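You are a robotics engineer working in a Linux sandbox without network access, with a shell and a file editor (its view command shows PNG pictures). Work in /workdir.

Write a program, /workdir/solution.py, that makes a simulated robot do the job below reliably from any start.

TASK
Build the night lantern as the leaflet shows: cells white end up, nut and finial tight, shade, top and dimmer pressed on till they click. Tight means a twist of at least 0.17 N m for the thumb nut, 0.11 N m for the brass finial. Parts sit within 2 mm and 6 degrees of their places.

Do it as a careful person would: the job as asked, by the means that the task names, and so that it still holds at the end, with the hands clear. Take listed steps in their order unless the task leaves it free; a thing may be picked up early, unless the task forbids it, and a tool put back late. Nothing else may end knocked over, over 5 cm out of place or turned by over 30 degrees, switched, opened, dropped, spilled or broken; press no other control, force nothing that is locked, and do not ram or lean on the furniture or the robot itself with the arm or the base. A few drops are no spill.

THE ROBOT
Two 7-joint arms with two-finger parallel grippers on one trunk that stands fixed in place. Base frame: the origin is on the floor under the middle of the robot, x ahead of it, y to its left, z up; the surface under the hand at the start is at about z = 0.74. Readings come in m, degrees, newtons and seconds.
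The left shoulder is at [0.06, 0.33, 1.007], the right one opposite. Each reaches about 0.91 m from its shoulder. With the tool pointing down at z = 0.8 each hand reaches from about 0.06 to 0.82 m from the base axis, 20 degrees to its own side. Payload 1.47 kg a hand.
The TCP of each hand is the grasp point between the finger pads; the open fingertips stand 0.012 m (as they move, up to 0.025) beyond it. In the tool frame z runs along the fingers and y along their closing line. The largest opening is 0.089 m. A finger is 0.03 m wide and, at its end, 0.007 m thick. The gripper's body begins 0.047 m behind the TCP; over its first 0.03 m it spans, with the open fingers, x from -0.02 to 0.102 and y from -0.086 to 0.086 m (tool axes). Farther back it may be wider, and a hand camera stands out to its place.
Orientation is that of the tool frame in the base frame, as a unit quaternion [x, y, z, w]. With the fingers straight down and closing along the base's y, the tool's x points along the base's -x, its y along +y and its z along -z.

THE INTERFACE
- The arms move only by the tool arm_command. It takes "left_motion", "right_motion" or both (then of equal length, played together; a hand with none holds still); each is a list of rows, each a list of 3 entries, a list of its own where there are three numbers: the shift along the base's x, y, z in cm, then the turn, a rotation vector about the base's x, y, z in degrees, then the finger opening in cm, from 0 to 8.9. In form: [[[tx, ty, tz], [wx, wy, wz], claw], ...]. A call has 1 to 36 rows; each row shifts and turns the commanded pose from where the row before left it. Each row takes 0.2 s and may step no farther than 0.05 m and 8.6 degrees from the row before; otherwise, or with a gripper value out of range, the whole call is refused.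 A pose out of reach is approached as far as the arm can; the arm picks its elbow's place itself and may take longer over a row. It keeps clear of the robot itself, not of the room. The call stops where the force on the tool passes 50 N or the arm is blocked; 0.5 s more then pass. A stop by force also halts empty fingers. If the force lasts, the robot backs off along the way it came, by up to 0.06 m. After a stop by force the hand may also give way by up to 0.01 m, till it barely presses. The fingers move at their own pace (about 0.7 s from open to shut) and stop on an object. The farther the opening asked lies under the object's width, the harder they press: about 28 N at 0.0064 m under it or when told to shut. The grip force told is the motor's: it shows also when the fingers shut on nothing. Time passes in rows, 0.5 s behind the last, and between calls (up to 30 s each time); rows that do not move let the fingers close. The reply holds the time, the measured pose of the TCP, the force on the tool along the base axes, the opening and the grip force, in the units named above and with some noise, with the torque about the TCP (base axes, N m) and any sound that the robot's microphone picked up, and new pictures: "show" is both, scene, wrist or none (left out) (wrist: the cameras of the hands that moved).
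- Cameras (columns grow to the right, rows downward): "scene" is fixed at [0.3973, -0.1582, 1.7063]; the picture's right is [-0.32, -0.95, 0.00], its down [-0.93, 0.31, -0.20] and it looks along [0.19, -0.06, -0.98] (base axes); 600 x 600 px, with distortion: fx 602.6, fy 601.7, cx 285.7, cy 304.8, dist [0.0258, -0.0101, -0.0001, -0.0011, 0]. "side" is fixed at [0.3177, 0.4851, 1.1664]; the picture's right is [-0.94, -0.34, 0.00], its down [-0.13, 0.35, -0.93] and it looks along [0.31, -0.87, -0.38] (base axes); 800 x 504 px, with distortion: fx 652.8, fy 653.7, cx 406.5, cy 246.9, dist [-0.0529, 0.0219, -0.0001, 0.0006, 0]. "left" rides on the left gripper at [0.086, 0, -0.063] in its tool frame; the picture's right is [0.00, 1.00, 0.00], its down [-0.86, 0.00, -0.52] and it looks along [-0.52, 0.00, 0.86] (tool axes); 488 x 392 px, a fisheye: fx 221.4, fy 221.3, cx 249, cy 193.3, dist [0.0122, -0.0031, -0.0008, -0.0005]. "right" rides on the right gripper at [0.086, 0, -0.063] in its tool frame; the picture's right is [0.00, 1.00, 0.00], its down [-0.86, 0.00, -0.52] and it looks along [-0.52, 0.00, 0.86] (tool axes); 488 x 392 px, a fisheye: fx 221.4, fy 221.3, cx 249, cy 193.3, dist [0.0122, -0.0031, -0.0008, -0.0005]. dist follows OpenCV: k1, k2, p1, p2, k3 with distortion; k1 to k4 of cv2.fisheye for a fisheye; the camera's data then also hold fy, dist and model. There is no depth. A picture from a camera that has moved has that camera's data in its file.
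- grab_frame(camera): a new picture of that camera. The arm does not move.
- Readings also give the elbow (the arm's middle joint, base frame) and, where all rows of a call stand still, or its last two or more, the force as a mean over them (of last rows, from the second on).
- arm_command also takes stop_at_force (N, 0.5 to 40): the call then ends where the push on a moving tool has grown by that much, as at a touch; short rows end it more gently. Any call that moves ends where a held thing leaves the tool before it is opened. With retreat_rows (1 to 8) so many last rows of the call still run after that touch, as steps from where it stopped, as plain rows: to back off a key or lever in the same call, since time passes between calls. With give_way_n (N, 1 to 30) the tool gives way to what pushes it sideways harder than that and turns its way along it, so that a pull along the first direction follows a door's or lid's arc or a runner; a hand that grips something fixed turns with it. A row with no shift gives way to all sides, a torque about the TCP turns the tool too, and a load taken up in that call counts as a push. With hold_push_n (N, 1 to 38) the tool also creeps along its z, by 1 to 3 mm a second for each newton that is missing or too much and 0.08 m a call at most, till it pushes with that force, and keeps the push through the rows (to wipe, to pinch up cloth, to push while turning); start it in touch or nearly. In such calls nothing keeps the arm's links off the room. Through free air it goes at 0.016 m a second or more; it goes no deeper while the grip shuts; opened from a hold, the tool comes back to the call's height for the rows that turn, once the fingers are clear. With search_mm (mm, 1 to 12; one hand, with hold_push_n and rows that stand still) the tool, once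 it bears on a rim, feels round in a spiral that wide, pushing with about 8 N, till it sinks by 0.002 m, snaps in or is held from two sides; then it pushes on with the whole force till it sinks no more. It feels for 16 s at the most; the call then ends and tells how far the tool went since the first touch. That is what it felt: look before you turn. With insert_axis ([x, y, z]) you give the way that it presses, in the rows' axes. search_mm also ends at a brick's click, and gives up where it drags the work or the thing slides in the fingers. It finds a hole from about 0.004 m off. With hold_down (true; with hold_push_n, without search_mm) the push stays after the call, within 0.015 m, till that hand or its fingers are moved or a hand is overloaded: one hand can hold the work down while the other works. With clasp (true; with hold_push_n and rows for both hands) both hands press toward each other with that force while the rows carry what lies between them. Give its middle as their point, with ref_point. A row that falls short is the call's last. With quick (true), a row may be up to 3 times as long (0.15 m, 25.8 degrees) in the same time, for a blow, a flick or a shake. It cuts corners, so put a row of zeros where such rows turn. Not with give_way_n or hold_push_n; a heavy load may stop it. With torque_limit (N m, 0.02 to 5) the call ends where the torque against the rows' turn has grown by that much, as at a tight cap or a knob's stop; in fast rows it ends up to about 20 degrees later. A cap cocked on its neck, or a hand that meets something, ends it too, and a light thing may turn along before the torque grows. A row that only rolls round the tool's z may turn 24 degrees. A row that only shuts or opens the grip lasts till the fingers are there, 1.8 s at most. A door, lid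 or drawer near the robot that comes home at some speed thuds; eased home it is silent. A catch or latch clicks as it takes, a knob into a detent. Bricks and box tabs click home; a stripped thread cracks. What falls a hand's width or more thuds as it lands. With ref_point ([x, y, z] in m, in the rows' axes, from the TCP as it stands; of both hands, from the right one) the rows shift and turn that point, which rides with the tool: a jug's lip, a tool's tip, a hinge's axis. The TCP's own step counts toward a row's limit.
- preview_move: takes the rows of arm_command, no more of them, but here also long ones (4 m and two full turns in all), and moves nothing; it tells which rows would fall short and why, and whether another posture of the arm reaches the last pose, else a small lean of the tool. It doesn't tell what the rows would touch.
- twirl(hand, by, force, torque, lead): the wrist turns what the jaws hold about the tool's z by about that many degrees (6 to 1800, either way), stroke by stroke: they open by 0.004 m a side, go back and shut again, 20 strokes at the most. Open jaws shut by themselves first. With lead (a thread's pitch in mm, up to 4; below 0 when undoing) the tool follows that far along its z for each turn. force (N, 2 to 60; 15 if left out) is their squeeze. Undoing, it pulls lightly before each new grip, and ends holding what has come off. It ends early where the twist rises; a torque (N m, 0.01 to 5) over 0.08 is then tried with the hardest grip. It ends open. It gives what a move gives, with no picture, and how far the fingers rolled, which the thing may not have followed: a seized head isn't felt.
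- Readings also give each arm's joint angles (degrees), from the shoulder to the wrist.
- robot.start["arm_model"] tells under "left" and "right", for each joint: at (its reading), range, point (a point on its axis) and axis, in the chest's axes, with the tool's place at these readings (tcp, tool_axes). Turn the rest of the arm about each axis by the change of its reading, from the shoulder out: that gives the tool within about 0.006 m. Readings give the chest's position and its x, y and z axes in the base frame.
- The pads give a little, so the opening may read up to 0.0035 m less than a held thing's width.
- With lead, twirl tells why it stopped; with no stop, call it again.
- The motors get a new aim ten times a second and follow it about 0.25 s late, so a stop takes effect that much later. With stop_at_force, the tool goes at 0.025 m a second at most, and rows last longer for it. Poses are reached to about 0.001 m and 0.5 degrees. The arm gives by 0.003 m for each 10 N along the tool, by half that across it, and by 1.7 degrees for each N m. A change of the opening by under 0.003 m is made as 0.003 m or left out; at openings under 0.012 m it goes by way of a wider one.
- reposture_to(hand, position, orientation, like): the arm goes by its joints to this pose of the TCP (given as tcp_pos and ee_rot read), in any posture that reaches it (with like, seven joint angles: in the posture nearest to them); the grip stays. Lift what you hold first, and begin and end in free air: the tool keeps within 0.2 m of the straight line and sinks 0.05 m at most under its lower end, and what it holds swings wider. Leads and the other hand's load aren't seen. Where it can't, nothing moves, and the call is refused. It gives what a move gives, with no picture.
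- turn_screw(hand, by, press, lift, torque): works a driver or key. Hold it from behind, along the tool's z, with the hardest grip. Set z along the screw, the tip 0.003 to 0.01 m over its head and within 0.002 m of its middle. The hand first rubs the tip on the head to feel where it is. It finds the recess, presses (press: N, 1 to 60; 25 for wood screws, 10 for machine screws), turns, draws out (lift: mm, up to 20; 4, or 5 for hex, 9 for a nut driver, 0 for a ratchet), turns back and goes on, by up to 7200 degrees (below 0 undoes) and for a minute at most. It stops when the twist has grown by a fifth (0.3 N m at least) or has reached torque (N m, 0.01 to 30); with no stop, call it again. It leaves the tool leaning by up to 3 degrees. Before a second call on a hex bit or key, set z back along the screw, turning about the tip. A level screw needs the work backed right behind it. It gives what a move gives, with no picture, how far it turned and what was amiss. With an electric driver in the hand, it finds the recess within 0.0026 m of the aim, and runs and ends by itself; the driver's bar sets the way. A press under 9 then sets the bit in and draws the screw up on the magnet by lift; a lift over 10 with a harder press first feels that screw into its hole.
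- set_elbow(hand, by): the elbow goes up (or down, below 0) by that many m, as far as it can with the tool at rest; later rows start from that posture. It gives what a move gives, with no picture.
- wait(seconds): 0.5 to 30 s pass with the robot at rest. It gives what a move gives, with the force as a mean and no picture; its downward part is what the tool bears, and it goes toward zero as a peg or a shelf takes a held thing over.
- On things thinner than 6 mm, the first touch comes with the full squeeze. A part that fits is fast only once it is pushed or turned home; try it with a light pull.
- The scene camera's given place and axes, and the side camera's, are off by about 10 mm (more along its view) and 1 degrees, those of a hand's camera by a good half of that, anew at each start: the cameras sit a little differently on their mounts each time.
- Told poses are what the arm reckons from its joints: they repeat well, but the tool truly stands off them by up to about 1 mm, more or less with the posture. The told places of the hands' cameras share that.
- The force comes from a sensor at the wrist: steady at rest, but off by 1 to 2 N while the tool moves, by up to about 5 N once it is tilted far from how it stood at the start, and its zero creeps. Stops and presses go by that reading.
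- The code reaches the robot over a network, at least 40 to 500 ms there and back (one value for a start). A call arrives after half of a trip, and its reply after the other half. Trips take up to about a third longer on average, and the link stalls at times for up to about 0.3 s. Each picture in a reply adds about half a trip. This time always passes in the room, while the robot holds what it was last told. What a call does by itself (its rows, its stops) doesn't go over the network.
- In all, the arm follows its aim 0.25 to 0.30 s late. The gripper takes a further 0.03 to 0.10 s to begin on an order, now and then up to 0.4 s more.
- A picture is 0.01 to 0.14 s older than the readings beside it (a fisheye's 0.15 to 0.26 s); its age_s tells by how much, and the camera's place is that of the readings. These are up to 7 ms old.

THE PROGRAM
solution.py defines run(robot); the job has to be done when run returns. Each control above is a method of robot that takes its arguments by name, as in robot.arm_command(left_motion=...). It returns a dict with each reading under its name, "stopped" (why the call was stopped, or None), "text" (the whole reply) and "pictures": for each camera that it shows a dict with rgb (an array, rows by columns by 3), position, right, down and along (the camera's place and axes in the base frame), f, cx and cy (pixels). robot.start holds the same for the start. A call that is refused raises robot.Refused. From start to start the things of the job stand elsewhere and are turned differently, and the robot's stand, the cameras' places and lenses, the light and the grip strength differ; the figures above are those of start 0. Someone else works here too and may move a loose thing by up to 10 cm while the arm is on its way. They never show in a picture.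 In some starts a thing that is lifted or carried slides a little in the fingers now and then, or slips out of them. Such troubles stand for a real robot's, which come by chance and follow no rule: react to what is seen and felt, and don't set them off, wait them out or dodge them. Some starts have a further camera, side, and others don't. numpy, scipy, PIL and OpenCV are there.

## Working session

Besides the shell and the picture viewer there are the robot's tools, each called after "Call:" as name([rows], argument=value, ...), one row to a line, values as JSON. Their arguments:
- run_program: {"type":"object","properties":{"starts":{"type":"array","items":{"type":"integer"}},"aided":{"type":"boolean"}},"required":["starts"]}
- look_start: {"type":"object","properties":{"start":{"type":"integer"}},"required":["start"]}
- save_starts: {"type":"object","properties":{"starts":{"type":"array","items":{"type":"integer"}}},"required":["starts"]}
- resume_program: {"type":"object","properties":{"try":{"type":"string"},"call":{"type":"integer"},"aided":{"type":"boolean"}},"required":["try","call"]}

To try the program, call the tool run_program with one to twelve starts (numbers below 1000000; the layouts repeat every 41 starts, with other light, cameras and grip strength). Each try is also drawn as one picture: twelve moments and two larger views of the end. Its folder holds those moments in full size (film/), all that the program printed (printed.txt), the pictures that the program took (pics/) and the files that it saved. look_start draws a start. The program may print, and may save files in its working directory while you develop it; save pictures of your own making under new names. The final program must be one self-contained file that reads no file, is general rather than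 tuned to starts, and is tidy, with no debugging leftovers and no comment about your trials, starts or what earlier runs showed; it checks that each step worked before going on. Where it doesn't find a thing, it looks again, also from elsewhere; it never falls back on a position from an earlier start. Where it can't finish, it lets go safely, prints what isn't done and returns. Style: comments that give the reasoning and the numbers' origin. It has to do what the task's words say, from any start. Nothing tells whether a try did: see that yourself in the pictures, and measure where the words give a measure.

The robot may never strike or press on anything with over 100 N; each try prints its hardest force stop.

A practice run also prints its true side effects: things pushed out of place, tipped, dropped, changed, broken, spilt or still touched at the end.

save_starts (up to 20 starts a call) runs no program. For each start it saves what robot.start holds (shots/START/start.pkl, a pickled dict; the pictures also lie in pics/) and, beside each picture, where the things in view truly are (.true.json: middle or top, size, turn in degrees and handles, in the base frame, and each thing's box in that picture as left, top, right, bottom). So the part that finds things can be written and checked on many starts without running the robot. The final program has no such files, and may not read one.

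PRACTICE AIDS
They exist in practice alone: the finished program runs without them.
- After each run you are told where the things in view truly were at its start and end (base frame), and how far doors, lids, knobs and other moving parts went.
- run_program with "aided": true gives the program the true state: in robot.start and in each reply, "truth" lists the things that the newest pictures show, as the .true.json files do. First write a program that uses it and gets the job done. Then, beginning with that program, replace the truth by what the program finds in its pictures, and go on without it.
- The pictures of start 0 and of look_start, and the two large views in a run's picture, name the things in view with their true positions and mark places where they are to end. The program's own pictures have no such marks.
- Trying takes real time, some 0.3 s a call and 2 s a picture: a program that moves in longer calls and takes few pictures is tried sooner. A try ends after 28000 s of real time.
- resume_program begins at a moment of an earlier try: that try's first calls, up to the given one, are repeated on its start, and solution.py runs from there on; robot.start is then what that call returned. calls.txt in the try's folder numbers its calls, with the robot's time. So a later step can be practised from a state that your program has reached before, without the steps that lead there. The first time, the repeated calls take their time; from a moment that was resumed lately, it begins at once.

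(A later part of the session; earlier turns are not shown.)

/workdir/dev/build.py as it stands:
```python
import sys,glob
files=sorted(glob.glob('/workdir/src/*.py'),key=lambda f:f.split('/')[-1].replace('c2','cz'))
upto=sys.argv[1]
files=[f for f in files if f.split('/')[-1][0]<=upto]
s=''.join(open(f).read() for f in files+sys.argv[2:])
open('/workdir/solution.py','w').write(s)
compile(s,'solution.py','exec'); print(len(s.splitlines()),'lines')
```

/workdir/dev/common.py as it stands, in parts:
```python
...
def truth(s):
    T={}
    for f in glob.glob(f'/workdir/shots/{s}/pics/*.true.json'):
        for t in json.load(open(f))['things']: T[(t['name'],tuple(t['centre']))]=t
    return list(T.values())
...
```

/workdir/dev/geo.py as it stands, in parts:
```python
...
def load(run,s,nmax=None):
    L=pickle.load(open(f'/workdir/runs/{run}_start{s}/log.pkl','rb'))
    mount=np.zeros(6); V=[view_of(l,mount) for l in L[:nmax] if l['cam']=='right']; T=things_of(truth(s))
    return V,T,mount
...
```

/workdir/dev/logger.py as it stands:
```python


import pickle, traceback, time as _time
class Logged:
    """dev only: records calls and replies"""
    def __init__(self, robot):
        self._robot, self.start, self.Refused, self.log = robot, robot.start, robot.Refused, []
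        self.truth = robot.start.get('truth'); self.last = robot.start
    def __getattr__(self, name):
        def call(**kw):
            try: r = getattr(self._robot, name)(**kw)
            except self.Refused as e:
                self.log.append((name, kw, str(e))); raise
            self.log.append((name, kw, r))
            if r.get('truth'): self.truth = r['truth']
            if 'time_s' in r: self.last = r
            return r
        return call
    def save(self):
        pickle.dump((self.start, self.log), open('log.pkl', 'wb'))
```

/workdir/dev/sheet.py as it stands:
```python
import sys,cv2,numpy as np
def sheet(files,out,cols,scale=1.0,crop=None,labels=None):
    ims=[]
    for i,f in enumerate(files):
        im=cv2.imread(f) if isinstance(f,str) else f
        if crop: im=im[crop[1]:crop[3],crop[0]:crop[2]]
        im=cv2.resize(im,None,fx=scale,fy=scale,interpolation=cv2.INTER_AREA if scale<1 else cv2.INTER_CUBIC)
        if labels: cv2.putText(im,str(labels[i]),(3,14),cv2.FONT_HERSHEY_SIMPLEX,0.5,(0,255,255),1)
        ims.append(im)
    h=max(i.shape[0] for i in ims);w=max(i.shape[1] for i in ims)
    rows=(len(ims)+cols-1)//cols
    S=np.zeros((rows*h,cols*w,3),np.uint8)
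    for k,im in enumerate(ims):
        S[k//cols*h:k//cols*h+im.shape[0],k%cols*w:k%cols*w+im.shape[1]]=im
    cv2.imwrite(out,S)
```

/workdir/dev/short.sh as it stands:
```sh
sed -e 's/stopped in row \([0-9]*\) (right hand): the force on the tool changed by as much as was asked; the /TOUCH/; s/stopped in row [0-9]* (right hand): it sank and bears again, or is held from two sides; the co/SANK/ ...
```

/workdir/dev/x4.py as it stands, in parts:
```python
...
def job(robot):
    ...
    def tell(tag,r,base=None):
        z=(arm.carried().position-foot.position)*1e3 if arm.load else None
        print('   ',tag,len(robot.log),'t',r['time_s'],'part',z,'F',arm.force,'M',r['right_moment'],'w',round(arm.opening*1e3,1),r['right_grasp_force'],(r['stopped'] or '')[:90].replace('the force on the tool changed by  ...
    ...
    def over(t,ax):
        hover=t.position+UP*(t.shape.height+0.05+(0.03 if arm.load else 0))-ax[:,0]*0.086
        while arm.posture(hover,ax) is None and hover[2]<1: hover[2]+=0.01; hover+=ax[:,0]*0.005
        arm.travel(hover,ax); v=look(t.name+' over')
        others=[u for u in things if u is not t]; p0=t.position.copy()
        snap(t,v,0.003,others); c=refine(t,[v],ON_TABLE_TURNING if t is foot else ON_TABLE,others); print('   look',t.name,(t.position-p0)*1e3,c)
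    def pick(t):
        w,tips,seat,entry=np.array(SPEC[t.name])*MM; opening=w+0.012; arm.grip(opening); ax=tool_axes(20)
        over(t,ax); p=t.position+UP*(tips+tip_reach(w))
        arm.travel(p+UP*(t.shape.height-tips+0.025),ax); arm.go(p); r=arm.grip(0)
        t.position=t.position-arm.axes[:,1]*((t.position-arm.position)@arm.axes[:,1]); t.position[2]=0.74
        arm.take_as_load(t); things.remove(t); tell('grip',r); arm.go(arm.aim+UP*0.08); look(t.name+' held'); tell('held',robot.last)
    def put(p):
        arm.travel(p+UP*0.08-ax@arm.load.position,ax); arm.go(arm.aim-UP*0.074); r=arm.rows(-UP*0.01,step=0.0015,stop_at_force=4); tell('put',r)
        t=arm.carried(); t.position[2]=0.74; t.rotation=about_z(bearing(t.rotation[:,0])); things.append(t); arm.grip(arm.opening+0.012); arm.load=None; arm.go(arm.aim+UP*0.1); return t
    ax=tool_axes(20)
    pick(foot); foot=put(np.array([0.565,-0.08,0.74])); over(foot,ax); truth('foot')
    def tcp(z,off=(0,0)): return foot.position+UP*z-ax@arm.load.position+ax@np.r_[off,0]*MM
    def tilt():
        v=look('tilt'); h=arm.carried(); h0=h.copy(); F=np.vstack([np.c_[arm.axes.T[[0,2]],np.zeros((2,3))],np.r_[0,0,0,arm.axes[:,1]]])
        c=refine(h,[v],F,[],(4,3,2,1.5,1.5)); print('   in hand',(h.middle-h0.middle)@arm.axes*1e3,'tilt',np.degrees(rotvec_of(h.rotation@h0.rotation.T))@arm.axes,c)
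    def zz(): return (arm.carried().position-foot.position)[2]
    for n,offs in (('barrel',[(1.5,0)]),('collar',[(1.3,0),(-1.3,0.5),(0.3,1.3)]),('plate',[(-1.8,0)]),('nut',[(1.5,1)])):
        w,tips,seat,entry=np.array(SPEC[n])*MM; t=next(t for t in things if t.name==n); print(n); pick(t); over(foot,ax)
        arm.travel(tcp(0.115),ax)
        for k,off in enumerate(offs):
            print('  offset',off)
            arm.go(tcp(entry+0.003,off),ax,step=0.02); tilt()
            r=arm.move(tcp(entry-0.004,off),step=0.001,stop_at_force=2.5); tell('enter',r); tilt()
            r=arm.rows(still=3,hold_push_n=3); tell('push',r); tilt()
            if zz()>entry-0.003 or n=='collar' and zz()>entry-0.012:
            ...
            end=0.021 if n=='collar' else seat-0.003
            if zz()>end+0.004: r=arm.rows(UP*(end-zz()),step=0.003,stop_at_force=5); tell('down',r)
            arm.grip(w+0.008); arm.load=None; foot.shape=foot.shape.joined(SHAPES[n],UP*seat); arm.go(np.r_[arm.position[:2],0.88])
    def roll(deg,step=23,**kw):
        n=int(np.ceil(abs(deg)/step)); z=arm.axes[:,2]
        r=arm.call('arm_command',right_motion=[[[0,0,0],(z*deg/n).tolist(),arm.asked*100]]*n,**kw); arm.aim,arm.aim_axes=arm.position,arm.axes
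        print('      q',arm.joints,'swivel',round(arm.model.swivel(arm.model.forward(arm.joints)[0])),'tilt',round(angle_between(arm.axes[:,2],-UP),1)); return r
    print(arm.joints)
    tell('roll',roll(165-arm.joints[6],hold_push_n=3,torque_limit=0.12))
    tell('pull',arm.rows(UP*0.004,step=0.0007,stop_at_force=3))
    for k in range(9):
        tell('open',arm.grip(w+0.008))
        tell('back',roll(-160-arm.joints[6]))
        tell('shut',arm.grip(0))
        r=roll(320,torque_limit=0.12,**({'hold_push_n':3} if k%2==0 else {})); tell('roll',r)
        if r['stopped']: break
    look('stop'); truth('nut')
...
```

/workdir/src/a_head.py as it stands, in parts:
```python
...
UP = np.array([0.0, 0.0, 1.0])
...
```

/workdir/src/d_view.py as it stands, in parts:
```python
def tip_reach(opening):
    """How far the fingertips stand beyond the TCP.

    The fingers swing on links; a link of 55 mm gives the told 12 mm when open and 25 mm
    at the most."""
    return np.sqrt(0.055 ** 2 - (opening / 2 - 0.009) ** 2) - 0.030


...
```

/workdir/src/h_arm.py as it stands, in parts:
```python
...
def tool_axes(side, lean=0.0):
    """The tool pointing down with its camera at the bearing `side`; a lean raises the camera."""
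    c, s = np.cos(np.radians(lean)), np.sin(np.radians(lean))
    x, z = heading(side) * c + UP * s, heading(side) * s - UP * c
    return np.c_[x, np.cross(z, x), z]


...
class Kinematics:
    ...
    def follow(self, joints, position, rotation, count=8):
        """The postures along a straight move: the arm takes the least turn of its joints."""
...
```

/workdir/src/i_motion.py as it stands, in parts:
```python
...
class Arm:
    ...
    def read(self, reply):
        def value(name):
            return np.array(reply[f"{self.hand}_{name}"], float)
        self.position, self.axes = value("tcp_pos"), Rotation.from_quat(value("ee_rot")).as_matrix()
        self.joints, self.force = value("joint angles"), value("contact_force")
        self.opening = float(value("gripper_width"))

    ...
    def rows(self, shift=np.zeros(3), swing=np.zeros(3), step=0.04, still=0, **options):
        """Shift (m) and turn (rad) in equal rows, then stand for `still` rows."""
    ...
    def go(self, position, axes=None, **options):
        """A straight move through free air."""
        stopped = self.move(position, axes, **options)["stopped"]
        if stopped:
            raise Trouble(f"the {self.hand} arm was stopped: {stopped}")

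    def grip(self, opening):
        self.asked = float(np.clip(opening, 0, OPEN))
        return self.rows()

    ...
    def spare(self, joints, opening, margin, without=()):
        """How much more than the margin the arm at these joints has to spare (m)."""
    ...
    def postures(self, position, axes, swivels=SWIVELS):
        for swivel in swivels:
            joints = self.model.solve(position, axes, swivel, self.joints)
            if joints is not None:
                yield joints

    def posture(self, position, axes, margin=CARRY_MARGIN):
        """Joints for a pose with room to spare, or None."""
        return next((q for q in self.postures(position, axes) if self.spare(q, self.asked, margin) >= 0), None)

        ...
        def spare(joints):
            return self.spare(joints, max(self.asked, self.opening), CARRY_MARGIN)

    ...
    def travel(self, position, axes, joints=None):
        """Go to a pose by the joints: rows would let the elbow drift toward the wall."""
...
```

```bash
cd /workdir; cat dev/x3.py; ls shots/0 shots/0/pics runs/010_start16 runs/010_start16/pics | head -80; head -c 2500 shots/0/pics/*scene.true.json
```

```text
SPEC=dict(cell=(14.4,34,16,35),barrel=(53.6,32,16,35),dimmer=(16.8,4,16,22.5),collar=(60,2,16,68),plate=(54,2,68,87),nut=(24.6,8,76,87),
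          filter=(37.7,16,76,82),shade=(48.5,36,76,82),top=(50,6.5,122,128),finial=(25,13,141,148))
def job(robot):
    room=Room(); arm=Arm(robot,'right',room); left=Arm(robot,'left',room); arm.other,left.other=left,arm
    T=robot.start['truth']; room.wall=-0.5
    room.things=things=things_of(T); foot=things[0]
    tags=[]
    def look(tag):
        v=arm.look(); tags.append((tag,len(robot.log))); pickle.dump(tags,open('tags.pkl','wb')); return v
    left.travel(np.array([0.33,0.42,1.08]),tool_axes(270))
    views=[]
    for x,y,z,side,lean in [(.42,-.33,1.0,180,0),(.62,-.33,0.95,180,15),(.62,-.1,0.98,230,15),(.45,-.05,0.92,280,-10),(.42,-.25,0.9,340,10),(.55,-.3,0.92,30,0),(.6,-.15,0.92,70,10),(.45,-.15,0.92,110,0)]:
        arm.travel(np.array([x,y,z]),tool_axes(side,lean)); views.append(look('survey'))
    coarse(views,things,arm.mount); print('rms',bundle(views,things,arm.mount),arm.mount*1e3)
    local=[]
    for side in (110,20,290,200):
        arm.travel(np.r_[foot.position[:2],0.86],tool_axes(side)); local.append(look('local'))
    print('rms',bundle(views+local,things,arm.mount),arm.mount*1e3)
    refine(foot,local,np.eye(6)[[0,1,2,5]]); print('foot',foot.position*1e3,bearing(foot.rotation[:,0]))
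    def tell(tag,r,base=None):
        z=(arm.carried().position-foot.position)*1e3 if arm.load else None
        print('   ',tag,len(robot.log),'t',r['time_s'],'part',z,'F',arm.force,'M',r['right_moment'],'w',round(arm.opening*1e3,1),r['right_grasp_force'],(r['stopped'] or '')[:90].replace('the force on the tool changed by as much as was asked; the c','TOUCH'),extra(r))
    cells=[t for t in things if t.name=='cell']
    order=[(c,SOCKETS[k]) for k,c in enumerate(cells)]+[(next(t for t in things if t.name==n),PIN if n=='dimmer' else np.zeros(3)) for n in('barrel','dimmer','collar','plate','nut','filter','shade','top','finial')]
    for t,at in order:
        w,tips,seat,entry=np.array(SPEC[t.name])*MM; n=t.name
        print(n,'call',len(robot.log))
        opening=min(OPEN,w+0.012); out=bearing(foot.rotation@at) if at.any() else 20.
        offset={'cell':-7*MM,'dimmer':-5*MM}.get(n,0)
        if n=='collar': out=bearing(foot.rotation@PIN)
        if abs(wrap(out-147))<25:
            if n=='dimmer': out=147+np.sign(wrap(out-147))*26
            else: out+=180; offset=-offset
        arm.grip(opening)
        for attempt in range(2):
            M={}
            for side in range(0,360,15):
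                ax=tool_axes(side); p=t.position+UP*(tips+tip_reach(w))-ax[:,0]*offset
                for q in arm.postures(p,ax,(50,)):
                    M[side]=next((m for m in (0.012,0.008,0.005,0.003) if arm.spare(q,opening,m,(t,))>=0),0)
            s1,s2=max(((a,b%360) for a in M for b in(a+90,a-90) if b%360 in M and abs(wrap(a-147)-wrap(b-147))<100),key=lambda k:min(M[k[0]],M[k[1]])*1e4-abs(wrap(k[1]-147)+180*(0)-wrap(out-147))*0.01)
            ax=tool_axes(s1); hover=t.position+UP*(t.shape.height+0.05)-ax[:,0]*0.086
            while arm.posture(hover,ax) is None and hover[2]<1: hover[2]+=0.01; hover+=ax[:,0]*0.005
            arm.travel(hover,ax); v=look(n+' over'); p0=t.position.copy()
            tt=[x for x in things_of(robot.truth) if x.name==n]; tt=min(tt,key=lambda x:np.linalg.norm(x.position-t.position))
            if np.linalg.norm(tt.position-t.position)<0.003: break
            print('moved!'); t.position=tt.position
        others=[u for u in things if u is not t]
        snap(t,v,0.003,others); c=refine(t,[v],ON_TABLE,others); print('   look',s1,s2,M[s1],M[s2],(t.position-p0)*1e3,c); p0=t.position.copy()
        for k,side in enumerate((s1,s2)):
            ax=tool_axes(side); p=t.position+UP*(tips+tip_reach(w))-ax[:,0]*offset
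            arm.travel(p+UP*(t.shape.height-tips+0.025),ax); look(n+' above')
            arm.go(p); look(n+' open')
            r=arm.grip(w-0.007); look(n+' grip')
            t.position=t.position-arm.axes[:,1]*((t.position-arm.position)@arm.axes[:,1]); t.position[2]=0.74
            if k==0: arm.grip(opening); arm.go(p+UP*(t.shape.height-tips+0.025))
        print('   mech - vision',(t.position-p0)*1e3)
        arm.take_as_load(t); things.remove(t); tell('grip',r)
        arm.go(arm.aim+UP*0.08); v=look(n+' held')
        h=arm.carried(); h0=h.position.copy(); c=refine(h,[v],np.c_[arm.axes.T[[0,1]],np.zeros((2,3))]); print('   in hand xy',(h.position-h0)@arm.axes*1e3,c,'load',arm.load.position*1e3)
        def tcp(z): return foot.placed(at*MM+UP*z)-ax@arm.load.position
        top=foot.shape.height; vs=[]
        for side in ((out+180,out) if abs(wrap(out+180-147))>22 else (out+140,out)):
            ax=tool_axes(side); arm.travel(np.r_[foot.position[:2],tcp(top+0.025)[2]],ax); vs.append(look(n+' stack'))
        p0=foot.position.copy(); c=refine(foot,vs,np.eye(6)[[0,1,5]],[]); print('   foot seen',(foot.position-p0)*1e3,c)
        arm.go(tcp(top+0.025))
        pre=entry+0.003
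        arm.go(tcp(pre),step=0.02); v=look(n+' hover'); tell('hover',robot.last)
        end=seat-0.004 if n!='collar' else 0.021
        z=pre
        for tries in range(3):
            r=arm.move(tcp(max(end,entry-0.005)),step=0.001,stop_at_force=2.5); tell('enter',r); look(n+' enter')
            z=(arm.carried().position-foot.position)[2]
            if not r['stopped'] or z<entry-0.003 or n in('nut','finial'): break
            r=arm.rows(still=10,hold_push_n=3,search_mm=3); tell('search',r); look(n+' searched')
            z=(arm.carried().position-foot.position)[2]
            if z<entry-0.0015: break
            arm.go(arm.aim+UP*0.005)
        if z>end+0.006 and n not in('nut','finial'): r=arm.rows(UP*(end-z),step=0.003,stop_at_force=5); tell('down',r)
        if n in('nut','finial'):
            r=arm.rows(still=5,hold_push_n=3); tell('push',r)
            for k in range(10):
                r=arm.call('twirl',hand='right',by=360,force=15,torque=0.24 if n=='nut' else 0.16,lead=1.5); tell('twirl',r)
                arm.asked=arm.opening; arm.aim,arm.aim_axes=arm.position,arm.axes; look(n+' twirl')
                print('   truth',[(x['centre'],x['foot_top_z'],x['tilt'],x['yaw']) for x in robot.truth if NAME.get(x['name']) in(n,'foot')])
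                if 'tight' in r['text'] or 'twist' in r['text'] or r['stopped']: break
        elif n!='collar':
            for f in (6,10,14,18,22,26,30) if n in('shade','top','dimmer') else (4,):
                r=arm.rows(still=6,hold_push_n=f); tell(f'push{f}',r)
                if 'heard' in r['text']: break
        v=look(n+' seated')
        r=arm.grip(w+0.008); tell('open',r); arm.load=None
        foot.shape=foot.shape.joined(SHAPES[n],at*MM+UP*seat)
        arm.go(np.r_[arm.position[:2],0.74+foot.shape.height+0.05]); v=look(n+' done')
        print('   truth',[(x['name'],x['centre'],x['foot_top_z'],x['tilt'],x['yaw']) for x in robot.truth if NAME.get(x['name']) in(n,'foot') and np.linalg.norm(np.array(x['centre'][:2])-foot.position[:2])<0.07])
runs/010_start16:
calls.txt
film
film.png
log.pkl
pics
printed.txt
solution.py
tags.pkl

runs/010_start16/pics:
000_left.json
000_left.png
000_right.json
000_right.png
000_scene.json
000_scene.png
000_side.json
000_side.png
003_right.json
003_right.png
006_right.json
006_right.png
008_right.json
008_right.png
011_right.json
011_right.png
013_right.json
013_right.png
016_right.json
016_right.png
018_right.json
018_right.png
021_right.json
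021_right.png
023_right.json
023_right.png
026_right.json
026_right.png
028_right.json
028_right.png
031_right.json
031_right.png
037_right.json
037_right.png
039_right.json
039_right.png
042_right.json
042_right.png
044_right.json
044_right.png
049_right.json
049_right.png
051_right.json
051_right.png
054_right.json
054_right.png
056_right.json
056_right.png
059_right.json
059_right.png
062_right.json
062_right.png
065_right.json
065_right.png
068_right.json
068_right.png
071_right.json
071_right.png
075_right.json
075_right.png
079_right.json
079_right.png
081_right.json
081_right.png
083_right.json
083_right.png
086_right.json
086_right.png
091_right.json
{"time_s": 0.0, "things": [{"name": "lantern foot", "centre": [0.614, -0.27, 0.783], "size": [0.112, 0.112, 0.087], "yaw": -105.0, "tilt": 0, "foot_top_z": [0.74, 0.827], "box": [263, 238, 332, 306]}, {"name": "green cell", "centre": [0.458, -0.032, 0.765], "size": [0.014, 0.014, 0.05], "yaw": 168.0, "tilt": 0, "foot_top_z": [0.74, 0.79], "box": [175, 403, 189, 413]}, {"name": "green cell", "centre": [0.757, -0.073, 0.765], "size": [0.014, 0.014, 0.05], "yaw": 27.0, "tilt": 0, "foot_top_z": [0.74, 0.79], "box": [148, 214, 163, 233]}, {"name": "green cell", "centre": [0.714, -0.406, 0.765], "size": [0.014, 0.014, 0.05], "yaw": 47.0, "tilt": 0, "foot_top_z": [0.74, 0.79], "box": [350, 179, 363, 198]}, {"name": "battery barrel", "centre": [0.415, -0.163, 0.766], "size": [0.054, 0.054, 0.052], "yaw": 163.0, "tilt": 0, "foot_top_z": [0.74, 0.792], "box": [254, 390, 289, 427]}, {"name": "brass collar", "centre": [0.628, -0.132, 0.746], "size": [0.06, 0.06, 0.012], "yaw": 92.0, "tilt": 0, "foot_top_z": [0.74, 0.752], "box": [195, 270, 233, 307]}, {"name": "light plate", "centre": [0.528, -0.086, 0.747], "size": [0.054, 0.054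, 0.014], "yaw": 132.0, "tilt": 0, "foot_top_z": [0.74, 0.754], "box": [187, 338, 222, 373]}, {"name": "amber filter", "centre": [0.596, -0.414, 0.757], "size": [0.038, 0.038, 0.034], "yaw": -159.0, "tilt": 0, "foot_top_z": [0.74, 0.774], "box": [371, 239, 398, 268]}, {"name": "thumb nut", "centre": [0.491, -0.322, 0.748], "size": [0.025, 0.025, 0.016], "yaw": 175.0, "tilt": 0, "foot_top_z": [0.74, 0.756], "box": [344, 324, 360, 341]}, {"name": "lantern shade", "centre": [0.677, -0.465, 0.766], "size": [0.054, 0.054, 0.052], "yaw": 4.0, "tilt": 0, "foot_top_z": [0.74, 0.792], "box": [379, 179, 416, 219]}, {"name": "lantern top", "centre": [0.754, -0.3, 0.753], "size": [0.05, 0.05, 0.026], "yaw": 81.0, "tilt": 0, "foot_top_z": [0.74, 0.766], "box": [273, 174, 303, 203]}, {"name": "brass finial", "centre": [0.438, -0.298, 0.754], "size": [0.025, 0.025, 0.028], "yaw": 63.0, "tilt": 0, "foot_top_z": [0.74, 0.768], "box": [341, 360, 358, 376]}, {"name": "dimmer cap", "centre": [0.753, -0.19, 0.747], "size": [0.017, 0.017, 0.015], "yaw": -52.0, "tilt": 0, "foot_top_z": [0.74, 0.755], "box": [220, 202, 231, 215]}, {"name": "anchor winch", "centre": [0.525, 0.115, 0.747], "size": [0.014, 0.026, 0.014], "yaw": -90.0, "tilt": 0, "foot_top_z": [0.74, 0.754]}, {"name": "foremast", "centre": [0.625, 0.115, 0.771], "size": [0.016, 0.026, 0.062], "yaw": -90.
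```

View /workdir/start0/pics/000_scene.png

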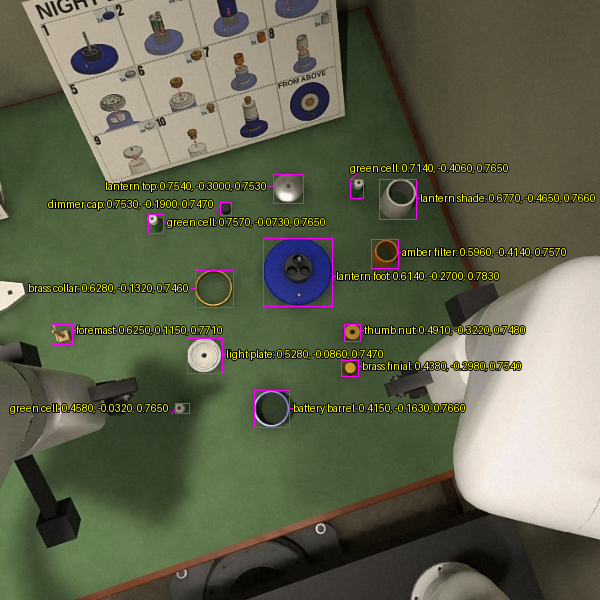

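```bash
cd /workdir; python3 - <<'E'
s=open('dev/x4.py').read()
s=s.replace("arm.travel(p+UP*(t.shape.height-tips+0.025),ax); arm.go(p); r=arm.grip(0)","""pre=p+UP*(t.shape.height-tips+0.025)
        while arm.posture(pre,ax) is None and pre[2]<1: pre[2]+=0.01
        q=arm.posture(pre,ax); print('   spare',arm.spare(arm.model.follow(q,p,ax)[-1],opening,0.003,(t,)))
        arm.travel(pre,ax); arm.go(p); r=arm.grip(0)""")
open('dev/x4.py','w').write(s)
E
cat runs/011_start18/printed.txt | cut -c1-250 | head -40; python3 dev/build.py i dev/logger.py dev/xhead.py dev/x4.py
```

```text
rms 0.2969597525739059 [ 4.03  5.45  5.63  3.58 -1.23  4.18]
   look foot [-0.42  0.38  0.  ] 0.40850555896759033
    grip 19 t 33.8 part [0. 0. 0.] F [ 0.  -0.1 -0.2] M [-0.1, -0.07, 0.1] w 45.6 28.4  []
    held 21 t 37.5 part [ 0.2  0.8 79.9] F [-0.2 -0.4 -8.1] M [0.06, -0.02, 0.0] w 45.6 27.7  []
    put 24 t 42.4 part [-12.8  82.3  -0.2] F [-0.3 -0.5 -8.2] M [0.07, -0.03, 0.01] w 45.6 28.0 stopped in row 7 (right hand): the force on the tool changed by as much as was asked; the  []
   look foot [0.25 0.34 0.  ] 0.38776716589927673
   truth [([0.565, -0.081, 0.783], [0.74, 0.827], 0, -92.0)]
barrel
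   look barrel [-0.31 -0.4   0.  ] 0.41404780745506287
    grip 34 t 55.8 part [-82.32 140.89  -0.  ] F [ 0.3 -0.1  0.1] M [0.02, 0.04, 0.0] w 53.6 27.6  []
    held 36 t 57.9 part [-82.82 140.29  80.  ] F [-0.1 -0.3 -0.7] M [0.05, -0.01, 0.0] w 53.6 27.5  []
   look foot [ 0.18 -0.33  0.  ] 0.39737457036972046
  offset (1.5, 0)
   in hand [-0.12 -0.    0.22] tilt [-0.    0.07  0.  ] 0.28924599289894104
    enter 42 t 69.0 part [ 1.33  0.44 33.5 ] F [ 0.   0.1 -0.4] M [-0.02, 0.0, 0.0] w 53.6 28.2 stopped in row 8 (right hand): the force on the tool changed by as much as was asked; the  []
   in hand [-0.43 -0.   -0.23] tilt [-0.   -0.49 -0.  ] 0.2780023515224457
    push 44 t 71.5 part [ 1.22  0.12 30.  ] F [-0.6 -0.1 -0.1] M [0.02, 0.03, 0.01] w 53.6 27.7  []
   in hand [-0.32  0.   -0.26] tilt [ 0.   -0.39 -0.  ] 0.3019220232963562
   truth [([0.565, -0.081, 0.783], [0.74, 0.827], 0, -92.0), ([0.566, -0.081, 0.796], [0.769, 0.822], 0, -161.0)]
    down 46 t 74.8 part [ 1.23  0.24 16.  ] F [-0.6 -0.6  0.4] M [0.06, 0.01, 0.01] w 53.6 27.1 stopped in row 6 (right hand): the force on the tool changed by as much as was asked; the  []
collar
   look collar [-0.26 -0.48 -0.  ] 0.3979349434375763
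Traceback (most recent call last):
  File "solution.py", line 842, in run
    try: job(robot)
         ~~~^^^^^^^
  File "solution.py", line 886, in job
    w,tips,seat,entry=np.array(SPEC[n])*MM; t=next(t for t in things if t.name==n); print(n); pick(t); over(foot,ax)
                                                                                              ~~~~^^^
  File "solution.py", line 872, in pick
    arm.travel(p+UP*(t.shape.height-tips+0.025),ax); arm.go(p); r=arm.grip(0)
    ~~~~~~~~~~^^^^^^^^^^^^^^^^^^^^^^^^^^^^^^^^^^^^^
  File "solution.py", line 759, in travel
    raise Trouble(f"the {self.hand} hand has no room at {position.round(3)}")
<run_path>.Trouble: the right hand has no room at [ 0.43 -0.08  0.8 ]
929 lines
```

```bash
cd /workdir; python3 - <<'E'
import sys; sys.path.insert(0,'dev')
from common import *
for t in truth(18): print(t['name'],t['centre'])
E
```

```text
lantern foot [0.577, -0.163, 0.783]
green cell [0.351, -0.098, 0.765]
green cell [0.47, -0.14, 0.765]
green cell [0.369, -0.149, 0.765]
battery barrel [0.482, 0.06, 0.766]
brass collar [0.428, -0.081, 0.746]
light plate [0.712, -0.163, 0.747]
amber filter [0.418, -0.21, 0.757]
thumb nut [0.384, -0.274, 0.748]
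lantern shade [0.62, -0.418, 0.766]
lantern top [0.525, -0.31, 0.753]
brass finial [0.638, -0.257, 0.754]
dimmer cap [0.56, 0.037, 0.747]
anchor winch [0.475, 0.165, 0.747]
foremast [0.575, 0.165, 0.771]
deck crane [0.475, 0.25, 0.755]
```

```bash
cd /workdir; python3 - <<'E'
s=open('dev/x4.py').read()
s=s.replace("""arm.grip(opening); ax=tool_axes(20)
        over(t,ax); p=t.position+UP*(tips+tip_reach(w))""","""arm.grip(opening); ax=tool_axes(20)
        p=t.position+UP*(tips+tip_reach(w))
        for m,side in [(m,s) for m in (0.012,0.008,0.004) for s in (20,35,5,50,350,65,335,80,320,95,305,110,290)]:
            ax=tool_axes(side)
            if any(arm.spare(q,opening,m,(t,))>=0 for q in arm.postures(p,ax,(50,))): break
        print('   side',side,m)
        over(t,ax); p=t.position+UP*(tips+tip_reach(w))""")
s=s.replace("    pick(foot); foot=put(np.array([0.565,-0.08,0.74])); over(foot,ax); truth('foot')\n","")
open('dev/x4.py','w').write(s)
E
python3 dev/build.py i dev/logger.py dev/xhead.py dev/x4.py
```

```text
933 lines
```

Call:
run_program(starts=[18], aided=true)

```text
start 18: the program ran to its end; ended at 182 s after 98 calls; force stops 0; side effects: none; picture: runs/012_start18/film.png
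truly, at the start (base frame, m): lantern foot middle [0.577, -0.163, 0.783], turned -92.0 degrees; green cell middle [0.351, -0.098, 0.765], turned -108.0 degrees; green cell middle [0.47, -0.14, 0.765], turned -76.0 degrees; green cell middle [0.369, -0.149, 0.765], turned 63.0 degrees; battery barrel middle [0.482, 0.06, 0.766], turned -161.0 degrees; brass collar middle [0.428, -0.081, 0.746], turned -1.0 degrees; light plate middle [0.712, -0.163, 0.747], turned 90.0 degrees; amber filter middle [0.418, -0.21, 0.757], turned -86.0 degrees; thumb nut middle [0.384, -0.274, 0.748], turned 91.0 degrees; lantern shade middle [0.62, -0.418, 0.766], turned -28.0 degrees; lantern top middle [0.525, -0.31, 0.753], turned 9.0 degrees; brass finial middle [0.638, -0.257, 0.754], turned 49.0 degrees; dimmer cap middle [0.56, 0.037, 0.747], turned -163.0 degrees; anchor winch middle [0.475, 0.165, 0.747], turned -90.0 degrees; foremast middle [0.575, 0.165, 0.771], turned -90.0 degrees; deck crane middle [0.475, 0.25, 0.755], turned -90.0 degrees
truly, at the end (base frame, m): lantern foot middle [0.575, -0.163, 0.783], turned -92.0 degrees; green cell middle [0.351, -0.098, 0.765], turned -108.0 degrees; green cell middle [0.47, -0.14, 0.765], turned -76.0 degrees; green cell middle [0.369, -0.149, 0.765], turned 63.0 degrees; battery barrel middle [0.576, -0.163, 0.782], turned -158.0 degrees; brass collar middle [0.577, -0.163, 0.762], turned 8.0 degrees; light plate middle [0.575, -0.164, 0.815], turned 91.0 degrees; amber filter middle [0.418, -0.21, 0.757], turned -86.0 degrees; thumb nut middle [0.384, -0.274, 0.748], turned 91.0 degrees; lantern shade middle [0.62, -0.418, 0.766], turned -28.0 degrees; lantern top middle [0.525, -0.31, 0.753], turned 9.0 degrees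; brass finial middle [0.638, -0.257, 0.754], turned 49.0 degrees; dimmer cap middle [0.56, 0.037, 0.747], turned -163.0 degrees; lantern leaflet middle [0.881, -0.21, 0.873], turned -84.0 degrees; foremast middle [0.575, 0.165, 0.771], turned -90.0 degrees; crane tower middle [0.475, 0.33, 0.755], turned -90.0 degrees
92681885
    enter 89 t 168.5 part [-0.87 -0.64 84.3 ] F [ 0.6 -0.1 -0.4] M [0.08, -0.06, 0.0] w 52.8 27.6 stopped in row 8 (right hand): the force on the tool changed by as much as was asked; the  []
   in hand [-1.05 -0.   -0.58] tilt [ 0.   -0.23  0.  ] 0.30734825134277344
    push 91 t 171.0 part [-0.98 -0.42 84.9 ] F [1.7 1.2 2.4] M [0.09, -0.1, 0.0] w 52.8 28.0  []
   in hand [-0.89  0.   -0.7 ] tilt [-0.   -0.07 -0.  ] 0.30734771490097046
    search 93 t 176.7 part [-0.19 -1.02 67.6 ] F [ 0.  -0.2  0.3] M [0.04, -0.01, 0.01] w 52.4 27.6 stopped in row 10 (right hand): it sank and bears again, or is held from two sides; the co ['the right tool went since the first touch: [0.0016, -0.0001, -0.0174]']
   in hand [-1.04  0.   -0.39] tilt [ 0.  -0.5 -0. ] 0.28626757860183716
   truth [([0.575, -0.163, 0.783], [0.74, 0.827], 0, -92.0), ([0.575, -0.164, 0.815], [0.808, 0.822], 0, 91.0)]
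nut
   side 20 0.012
Traceback (most recent call last):
  File "solution.py", line 764, in travel
    reply = self.call("reposture_to", hand=self.hand, position=place.tolist(),
  File "solution.py", line 636, in call
    reply = getattr(self.robot, control)(**arguments)
  File "solution.py", line 781, in call
    try: r = getattr(self._robot, name)(**kw)
             ~~~~~~~~~~~~~~~~~~~~~~~~~~^^^^^^
Refused: it found no way there; nothing moved

During handling of the above exception, another exception occurred:

Traceback (most recent call last):
  File "solution.py", line 842, in run
    try: job(robot)
         ~~~^^^^^^^
  File "solution.py", line 893, in job
    w,tips,seat,entry=np.array(SPEC[n])*MM; t=next(t for t in things if t.name==n); print(n); pick(t); over(foot,ax)
                                                                                              ~~~~^^^
  File "solution.py", line 876, in pick
    over(t,ax); p=t.position+UP*(tips+tip_reach(w))
    ~~~~^^^^^^
  File "solution.py", line 866, in over
    arm.travel(hover,ax); v=look(t.name+' over')
    ~~~~~~~~~~^^^^^^^^^^
  File "solution.py", line 767, in travel
    raise Trouble(f"the {self.hand} arm refused a move: {refusal}")
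<run_path>.Trouble: the right arm refused a move: it found no way there; nothing moved
```

```bash
cd /workdir; sh dev/short.sh runs/012_start18/printed.txt | cut -c1-230 | head -90; python3 - <<'E'
import pickle,numpy as np
st,log=pickle.load(open('/workdir/runs/012_start18/log.pkl','rb'))
print(log[-1]); print(log[-2][2]['right_joint angles'],log[-2][2]['right_tcp_pos'])
print(st['arm_model']['right']['range'])
E
```

```text
rms 0.29324771215092715 [ 4.04 5.54 5.71 3.87 -1.58 3.86]
barrel
 side 20 0.012
 look barrel [-0.2 -0.48 0. ] 0.4193153381347656
 spare 0.034456092290296
 grip 19 t 34.4 part [-94.98 223.13 0. ] F [-0.1 -0.5 0.1] M [0.07, 0.0, 0.01] w 53.6 27.5 []
 held 21 t 36.7 part [-94.68 223.33 79.9 ] F [-0.2 -0.2 -0.5] M [0.03, -0.02, -0.01] w 53.6 28.1 []
 look foot [-1.25 0.38 0. ] 0.42703744769096375
 offset (1.5, 0)
 in hand [-0.7 0. 0.21] tilt [ 0. 0.03 -0. ] 0.2818486988544464
 enter 27 t 47.9 part [ 1.28 0.17 30.7 ] F [-0.2 -0.1 0.2] M [0.02, -0.04, 0.01] w 53.6 28.1 []
 in hand [-0.69 0. -0.01] tilt [ 0. 0.01 -0. ] 0.29469117522239685
 push 29 t 50.4 part [ 1.38 0.07 28.2 ] F [ 0. -0.3 0. ] M [0.05, -0.01, 0.01] w 53.6 27.6 []
 in hand [-0.67 0. 0.2 ] tilt [-0. -0.01 0. ] 0.2969582974910736
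 truth [([0.577, -0.163, 0.783], [0.74, 0.827], 0, -92.0), ([0.577, -0.163, 0.794], [0.768, 0.82], 0, -161.0)]
 down 31 t 53.6 part [ 1.58 0.67 16.1 ] F [-0.8 -0.3 0.5] M [0.02, -0.07, 0.0] w 53.6 28.1 TOUCH []
collar
 side 5 0.012
 look collar [-0.02 -0.06 -0. ] 0.3982742130756378
 spare 0.004916442780482311
 grip 39 t 65.4 part [-148.01 82.45 0. ] F [-0.1 -0.2 0.1] M [0.03, -0.02, 0.0] w 59.7 27.6 []
 held 41 t 67.6 part [-148.01 82.45 80.6 ] F [ 0. 0. -0.6] M [0.0, 0.01, 0.0] w 59.7 27.8 []
 look foot [1.01 0.02 0. ] 0.4032266438007355
 offset (1.3, 0)
 in hand [-1.26 0. 0.22] tilt [ 0. -0.75 -0. ] 0.3322194218635559
 enter 47 t 77.0 part [ 1.02 0.35 63.3 ] F [-0.4 -0.4 -0.3] M [0.07, -0.04, 0.01] w 59.7 27.7 []
 in hand [-1.5 0. 1.05] tilt [-0. -0.91 -0. ] 0.3147648274898529
 push 49 t 79.5 part [ 1.32 0.45 60.7 ] F [-0.2 -0.1 -0.1] M [0.03, -0.01, 0.01] w 59.7 27.7 []
 in hand [-1.27 -0. 0.86] tilt [ 0. -0.62 -0. ] 0.308761864900589
 search 51 t 104.8 part [-3.32 0.97 17.9 ] F [-0.6 -0.5 2.7] M [0.05, -0.06, 0.0] w 59.7 27.2 [' [-0.0047, 0.0006, 0.0]']
 in hand [-0.65 0. 0.89] tilt [0. 0.41 0. ] 0.12991760671138763
 offset (-1.3, 0.5)
 in hand [-1.07 0. 0.63] tilt [ 0. -1.22 0. ] 0.3346814215183258
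 enter 56 t 111.8 part [-0.82 -1.16 68. ] F [-0.2 -0.3 -0.1] M [0.06, -0.04, 0.0] w 59.7 27.7 TOUCH []
 in hand [-1.27 0. 0.7 ] tilt [-0. -1.11 -0. ] 0.31614747643470764
 push 58 t 114.3 part [-0.73 -1.21 67.9 ] F [-1.5 -0.5 3.7] M [0.14, 0.06, 0.03] w 59.7 27.2 []
 in hand [-0.94 0. 0.47] tilt [ 0. -1.1 0. ] 0.33113357424736023
 search 60 t 123.0 part [-0.33 0.35 48.04] F [-0.4 0.2 0.4] M [0.05, -0.07, 0.02] w 59.3 27.0 SANK [' [-0.0004, 0.0023, -0.0201]']
 in hand [-1.55 -0. 2.02] tilt [ 0. -3.54 -0. ] 0.16418509185314178
 down 62 t 125.3 part [-0.53 0.25 45.84] F [-1.2 -0.2 2. ] M [0.07, -0.04, 0.02] w 59.3 27.1 []
 in hand [-0.19 0. 0.41] tilt [ 0. -2.56 0. ] 0.12514057755470276
 offset (0.3, 1.3)
 in hand [ 1.06 0. -0.66] tilt [-0. 1.76 -0. ] 0.21144165098667145
 enter 67 t 132.4 part [ 1.38 -1.16 67. ] F [-0.1 -0.1 0.7] M [0.07, 0.01, 0.0] w 59.3 26.6 TOUCH []
 in hand [-0.98 0. 0.8 ] tilt [ 0. -4.58 0. ] 0.3026295304298401
 push 69 t 134.9 part [ 1.41 -1.26 66.8 ] F [-1.1 -0.1 3.4] M [0.16, 0.06, 0.02] w 59.3 27.2 []
 in hand [-0.93 -0. 0.78] tilt [-0. -4.57 0. ] 0.29654380679130554
 search 71 t 142.3 part [-0.34 -0.17 60.6 ] F [-0.5 0.1 0.6] M [0.03, -0.12, -0.01] w 59.3 26.7 SANK [' [-0.0019, 0.001, -0.0062]']
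 in hand [-0.74 0. 0.32] tilt [ 0. -4.97 0. ] 0.2493727058172226
 truth [([0.575, -0.163, 0.783], [0.74, 0.827], 0, -92.0), ([0.577, -0.163, 0.807], [0.795, 0.819], 11, 9.0)]
 down 73 t 144.8 part [-0.44 -0.27 60.6 ] F [-0.8 -0.3 0.5] M [0.05, -0.05, 0.0] w 59.3 26.7 TOUCH []
plate
 side 20 0.012
 look plate [-1.22 0.12 0. ] 0.36678144335746765
 spare 0.004387253913988198
 grip 81 t 156.3 part [134.85 0.32 0. ] F [-0.4 -0.3 0. ] M [0.06, -0.06, 0.0] w 52.8 27.9 []
 held 83 t 158.4 part [135.25 0.12 79.9 ] F [-0.1 -0.1 0. ] M [0.03, -0.01, -0.01] w 52.8 27.8 []
 look foot [-2.1 0.35 0. ] 0.38427338004112244
 offset (-1.8, 0)
 in hand [-0.77 -0. -0.58] tilt [-0. 0.03 0. ] 0.3136866092681885
 enter 89 t 168.5 part [-0.87 -0.64 84.3 ] F [ 0.6 -0.1 -0.4] M [0.08, -0.06, 0.0] w 52.8 27.6 TOUCH []
 in hand [-1.05 -0. -0.58] tilt [ 0. -0.23 0. ] 0.30734825134277344
 push 91 t 171.0 part [-0.98 -0.42 84.9 ] F [1.7 1.2 2.4] M [0.09, -0.1, 0.0] w 52.8 28.0 []
 in hand [-0.89 0. -0.7 ] tilt [-0. -0.07 -0. ] 0.30734771490097046
 search 93 t 176.7 part [-0.19 -1.02 67.6 ] F [ 0. -0.2 0.3] M [0.04, -0.01, 0.01] w 52.4 27.6 SANK [' [0.0016, -0.0001, -0.0174]']
 in hand [-1.04 0. -0.39] tilt [ 0. -0.5 -0. ] 0.28626757860183716
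 truth [([0.575, -0.163, 0.783], [0.74, 0.827], 0, -92.0), ([0.575, -0.164, 0.815], [0.808, 0.822], 0, 91.0)]
nut
 side 20 0.012
Traceback (most recent call last):
 File "solution.py", line 764, in travel
 reply = self.call("reposture_to", hand=self.hand, position=place.tolist(),
 File "solution.py", line 636, in call
 reply = getattr(self.robot, control)(**arguments)
 File "solution.py", line 781, in call
 try: r = getattr(self._robot, name)(**kw)
 ~~~~~~~~~~~~~~~~~~~~~~~~~~^^^^^^
Refused: it found no way there; nothing moved

During handling of the above exception, another exception occurred:

Traceback (most recent call last):
 File "solution.py", line 842, in run
 try: job(robot)
('reposture_to', {'hand': 'right', 'position': [0.3040976972503187, -0.3026278041545179, 0.806], 'orientation': [0.9848077530122081, 0.17364817766693036, 0.0, 0.0], 'like': [-48.96463987910087, -53.71260479277218, 67.73096856852516, 167.95249984055295, 60.49942684864925, 58.99995946639041, -55.93556653727677]}, 'it found no way there; nothing moved')
[-103.2, -49.4, 103.4, 102.3, 49.8, 73.0, -33.6] [0.5757, -0.1631, 0.8804]
[[-175.0, 175.0], [-116.0, 118.0], [-175.0, 175.0], [-3.0, 181.0], [-175.0, 175.0], [-95.0, 178.0], [-175.0, 175.0]]
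```

```bash
cd /workdir; python3 - <<'E'
s=open('dev/x4.py').read()
s=s.replace("('barrel',[(1.5,0)]),('collar',[(1.3,0),(-1.3,0.5),(0.3,1.3)]),('plate',[(-1.8,0)])","('barrel',[(0,0)]),('plate',[(0,0)])")
s=s.replace("        print('   side',side,m)\n","        if t.name=='nut': side=110; ax=tool_axes(side)\n        print('   side',side,m)\n")
s=s.replace("    tell('roll',roll(165-arm.joints[6],hold_push_n=3,torque_limit=0.12))","    tell('pull',arm.rows(UP*0.002,step=0.0007,stop_at_force=3)); tell('push',arm.rows(still=5,hold_push_n=3)); tell('roll',roll(165-arm.joints[6],hold_push_n=3,torque_limit=0.12))")
open('dev/x4.py','w').write(s)
E
python3 dev/build.py i dev/logger.py dev/xhead.py dev/x4.py
```

```text
934 lines
```

Call:
run_program(starts=[18], aided=true)

```text
start 18: the program ran to its end; ended at 275 s after 164 calls; force stops 0; side effects: none; picture: runs/013_start18/film.png
truly, at the start (base frame, m): lantern foot middle [0.577, -0.163, 0.783], turned -92.0 degrees; green cell middle [0.351, -0.098, 0.765], turned -108.0 degrees; green cell middle [0.47, -0.14, 0.765], turned -76.0 degrees; green cell middle [0.369, -0.149, 0.765], turned 63.0 degrees; battery barrel middle [0.482, 0.06, 0.766], turned -161.0 degrees; brass collar middle [0.428, -0.081, 0.746], turned -1.0 degrees; light plate middle [0.712, -0.163, 0.747], turned 90.0 degrees; amber filter middle [0.418, -0.21, 0.757], turned -86.0 degrees; thumb nut middle [0.384, -0.274, 0.748], turned 91.0 degrees; lantern shade middle [0.62, -0.418, 0.766], turned -28.0 degrees; lantern top middle [0.525, -0.31, 0.753], turned 9.0 degrees; brass finial middle [0.638, -0.257, 0.754], turned 49.0 degrees; dimmer cap middle [0.56, 0.037, 0.747], turned -163.0 degrees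; anchor winch middle [0.475, 0.165, 0.747], turned -90.0 degrees; foremast middle [0.575, 0.165, 0.771], turned -90.0 degrees; deck crane middle [0.475, 0.25, 0.755], turned -90.0 degrees
truly, at the end (base frame, m): lantern foot middle [0.577, -0.163, 0.783], turned -103.0 degrees; green cell middle [0.351, -0.098, 0.765], turned -108.0 degrees; green cell middle [0.47, -0.14, 0.765], turned -76.0 degrees; green cell middle [0.369, -0.149, 0.765], turned 63.0 degrees; battery barrel middle [0.577, -0.164, 0.782], turned -172.0 degrees; brass collar middle [0.428, -0.081, 0.746], turned -1.0 degrees; light plate middle [0.578, -0.163, 0.815], turned 77.0 degrees; amber filter middle [0.418, -0.21, 0.757], turned -86.0 degrees; thumb nut middle [0.577, -0.163, 0.825], turned -85.0 degrees; lantern shade middle [0.62, -0.418, 0.766], turned -28.0 degrees; lantern top middle [0.525, -0.31, 0.753], turned 9.0 degrees; brass finial middle [0.638, -0.257, 0.754], turned 49.0 degrees; dimmer cap middle [0.56, 0.037, 0.747], turned -163.0 degrees; lantern leaflet middle [0.881, -0.21, 0.873], turned -84.0 degrees; foremast middle [0.575, 0.165, 0.771], turned -90.0 degrees; crane tower middle [0.475, 0.33, 0.755], turned -90.0 degrees
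.8 ] F [-4.9  1.  11.3] M [0.01, 0.16, 0.08] w 23.6 28.0  []
      q [-103.5  -50.4  106.8  105.7   53.2   66.8  -25. ] swivel 49 tilt 0.5
    pstep 145 t 247.8 part [-1.12 -0.06 73.8 ] F [-5.9  0.6 12.6] M [-0.03, 0.16, 0.19] w 23.6 28.0  []
    rest 146 t 249.2 part [-1.02 -0.12 73.8 ] F [-5.8  0.8 12.9] M [0.01, 0.16, 0.11] w 23.6 28.2  []
   truth [([0.577, -0.163, 0.783], [0.74, 0.827], 0, -103.0), ([0.577, -0.163, 0.825], [0.817, 0.833], 0, -56.0)]
      q [-103.5  -50.9  106.3  105.5   53.8   67.4  -20.6] swivel 49 tilt 0.5
    pstep 148 t 252.1 part [-0.93 -0.42 73.4 ] F [-5.5  1.1 13.1] M [-0.03, 0.16, 0.19] w 23.6 27.7  []
    rest 149 t 253.4 part [-0.99 -0.42 73.4 ] F [-5.6  1.  13.2] M [0.0, 0.17, 0.11] w 23.6 28.2  []
      q [-103.2  -51.6  105.7  105.5   54.4   67.9  -15.7] swivel 50 tilt 0.5
    pstep 150 t 255.2 part [-0.83 -0.38 73.4 ] F [-4.8  1.2 11.5] M [-0.1, 0.21, 0.23] w 23.6 27.6  []
    rest 151 t 256.6 part [-0.9  -0.44 73.4 ] F [-4.8  1.3 11.3] M [-0.06, 0.22, 0.09] w 23.6 28.1  []
   truth [([0.577, -0.163, 0.783], [0.74, 0.827], 0, -103.0), ([0.577, -0.163, 0.825], [0.817, 0.833], 0, -66.0)]
      q [-103.2  -52.3  105.2  105.2   55.    68.6  -10.8] swivel 51 tilt 0.3
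    pstep 153 t 259.5 part [-0.86 -0.5  73.4 ] F [-4.6  1.1 10.7] M [-0.07, 0.2, 0.2] w 23.6 28.2  []
    rest 154 t 260.8 part [-0.76 -0.49 73.4 ] F [-4.4  1.4 10.6] M [-0.1, 0.24, 0.1] w 23.6 28.2  []
      q [-103.   -53.   104.7  105.1   55.5   69.1   -6.4] swivel 52 tilt 0.3
    pstep 155 t 262.6 part [-0.76 -0.45 73.4 ] F [-4.4  0.9 11.4] M [0.01, 0.21, 0.19] w 23.6 28.1  []
    rest 156 t 264.0 part [-0.76 -0.45 73.4 ] F [-4.5  1.2 11.3] M [0.01, 0.21, 0.12] w 23.6 27.7  []
   truth [([0.577, -0.163, 0.783], [0.74, 0.827], 0, -103.0), ([0.577, -0.163, 0.825], [0.817, 0.833], 0, -76.0)]
      q [-102.7  -53.6  104.2  105.1   56.2   69.5   -1.4] swivel 52 tilt 0.4
    pstep 158 t 266.9 part [-0.68 -0.51 73.3 ] F [-5.5  0.5 12.7] M [-0.01, 0.24, 0.22] w 23.6 27.9  []
    rest 159 t 268.2 part [-0.68 -0.51 73.3 ] F [-5.4  0.7 12.6] M [0.0, 0.22, 0.14] w 23.6 28.2  []
      q [-102.7  -54.2  103.7  104.9   56.7   70.1    2.9] swivel 53 tilt 0.4
    pstep 160 t 270.0 part [-0.57 -0.48 73.3 ] F [-6.2  0.4 12.7] M [-0.07, 0.22, 0.25] w 23.6 27.7  []
    rest 161 t 271.4 part [-0.54 -0.46 73.3 ] F [-5.9  0.8 12.8] M [-0.03, 0.23, 0.13] w 23.6 28.1  []
   truth [([0.577, -0.163, 0.783], [0.74, 0.827], 0, -103.0), ([0.577, -0.163, 0.825], [0.817, 0.833], 0, -85.0)]
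```

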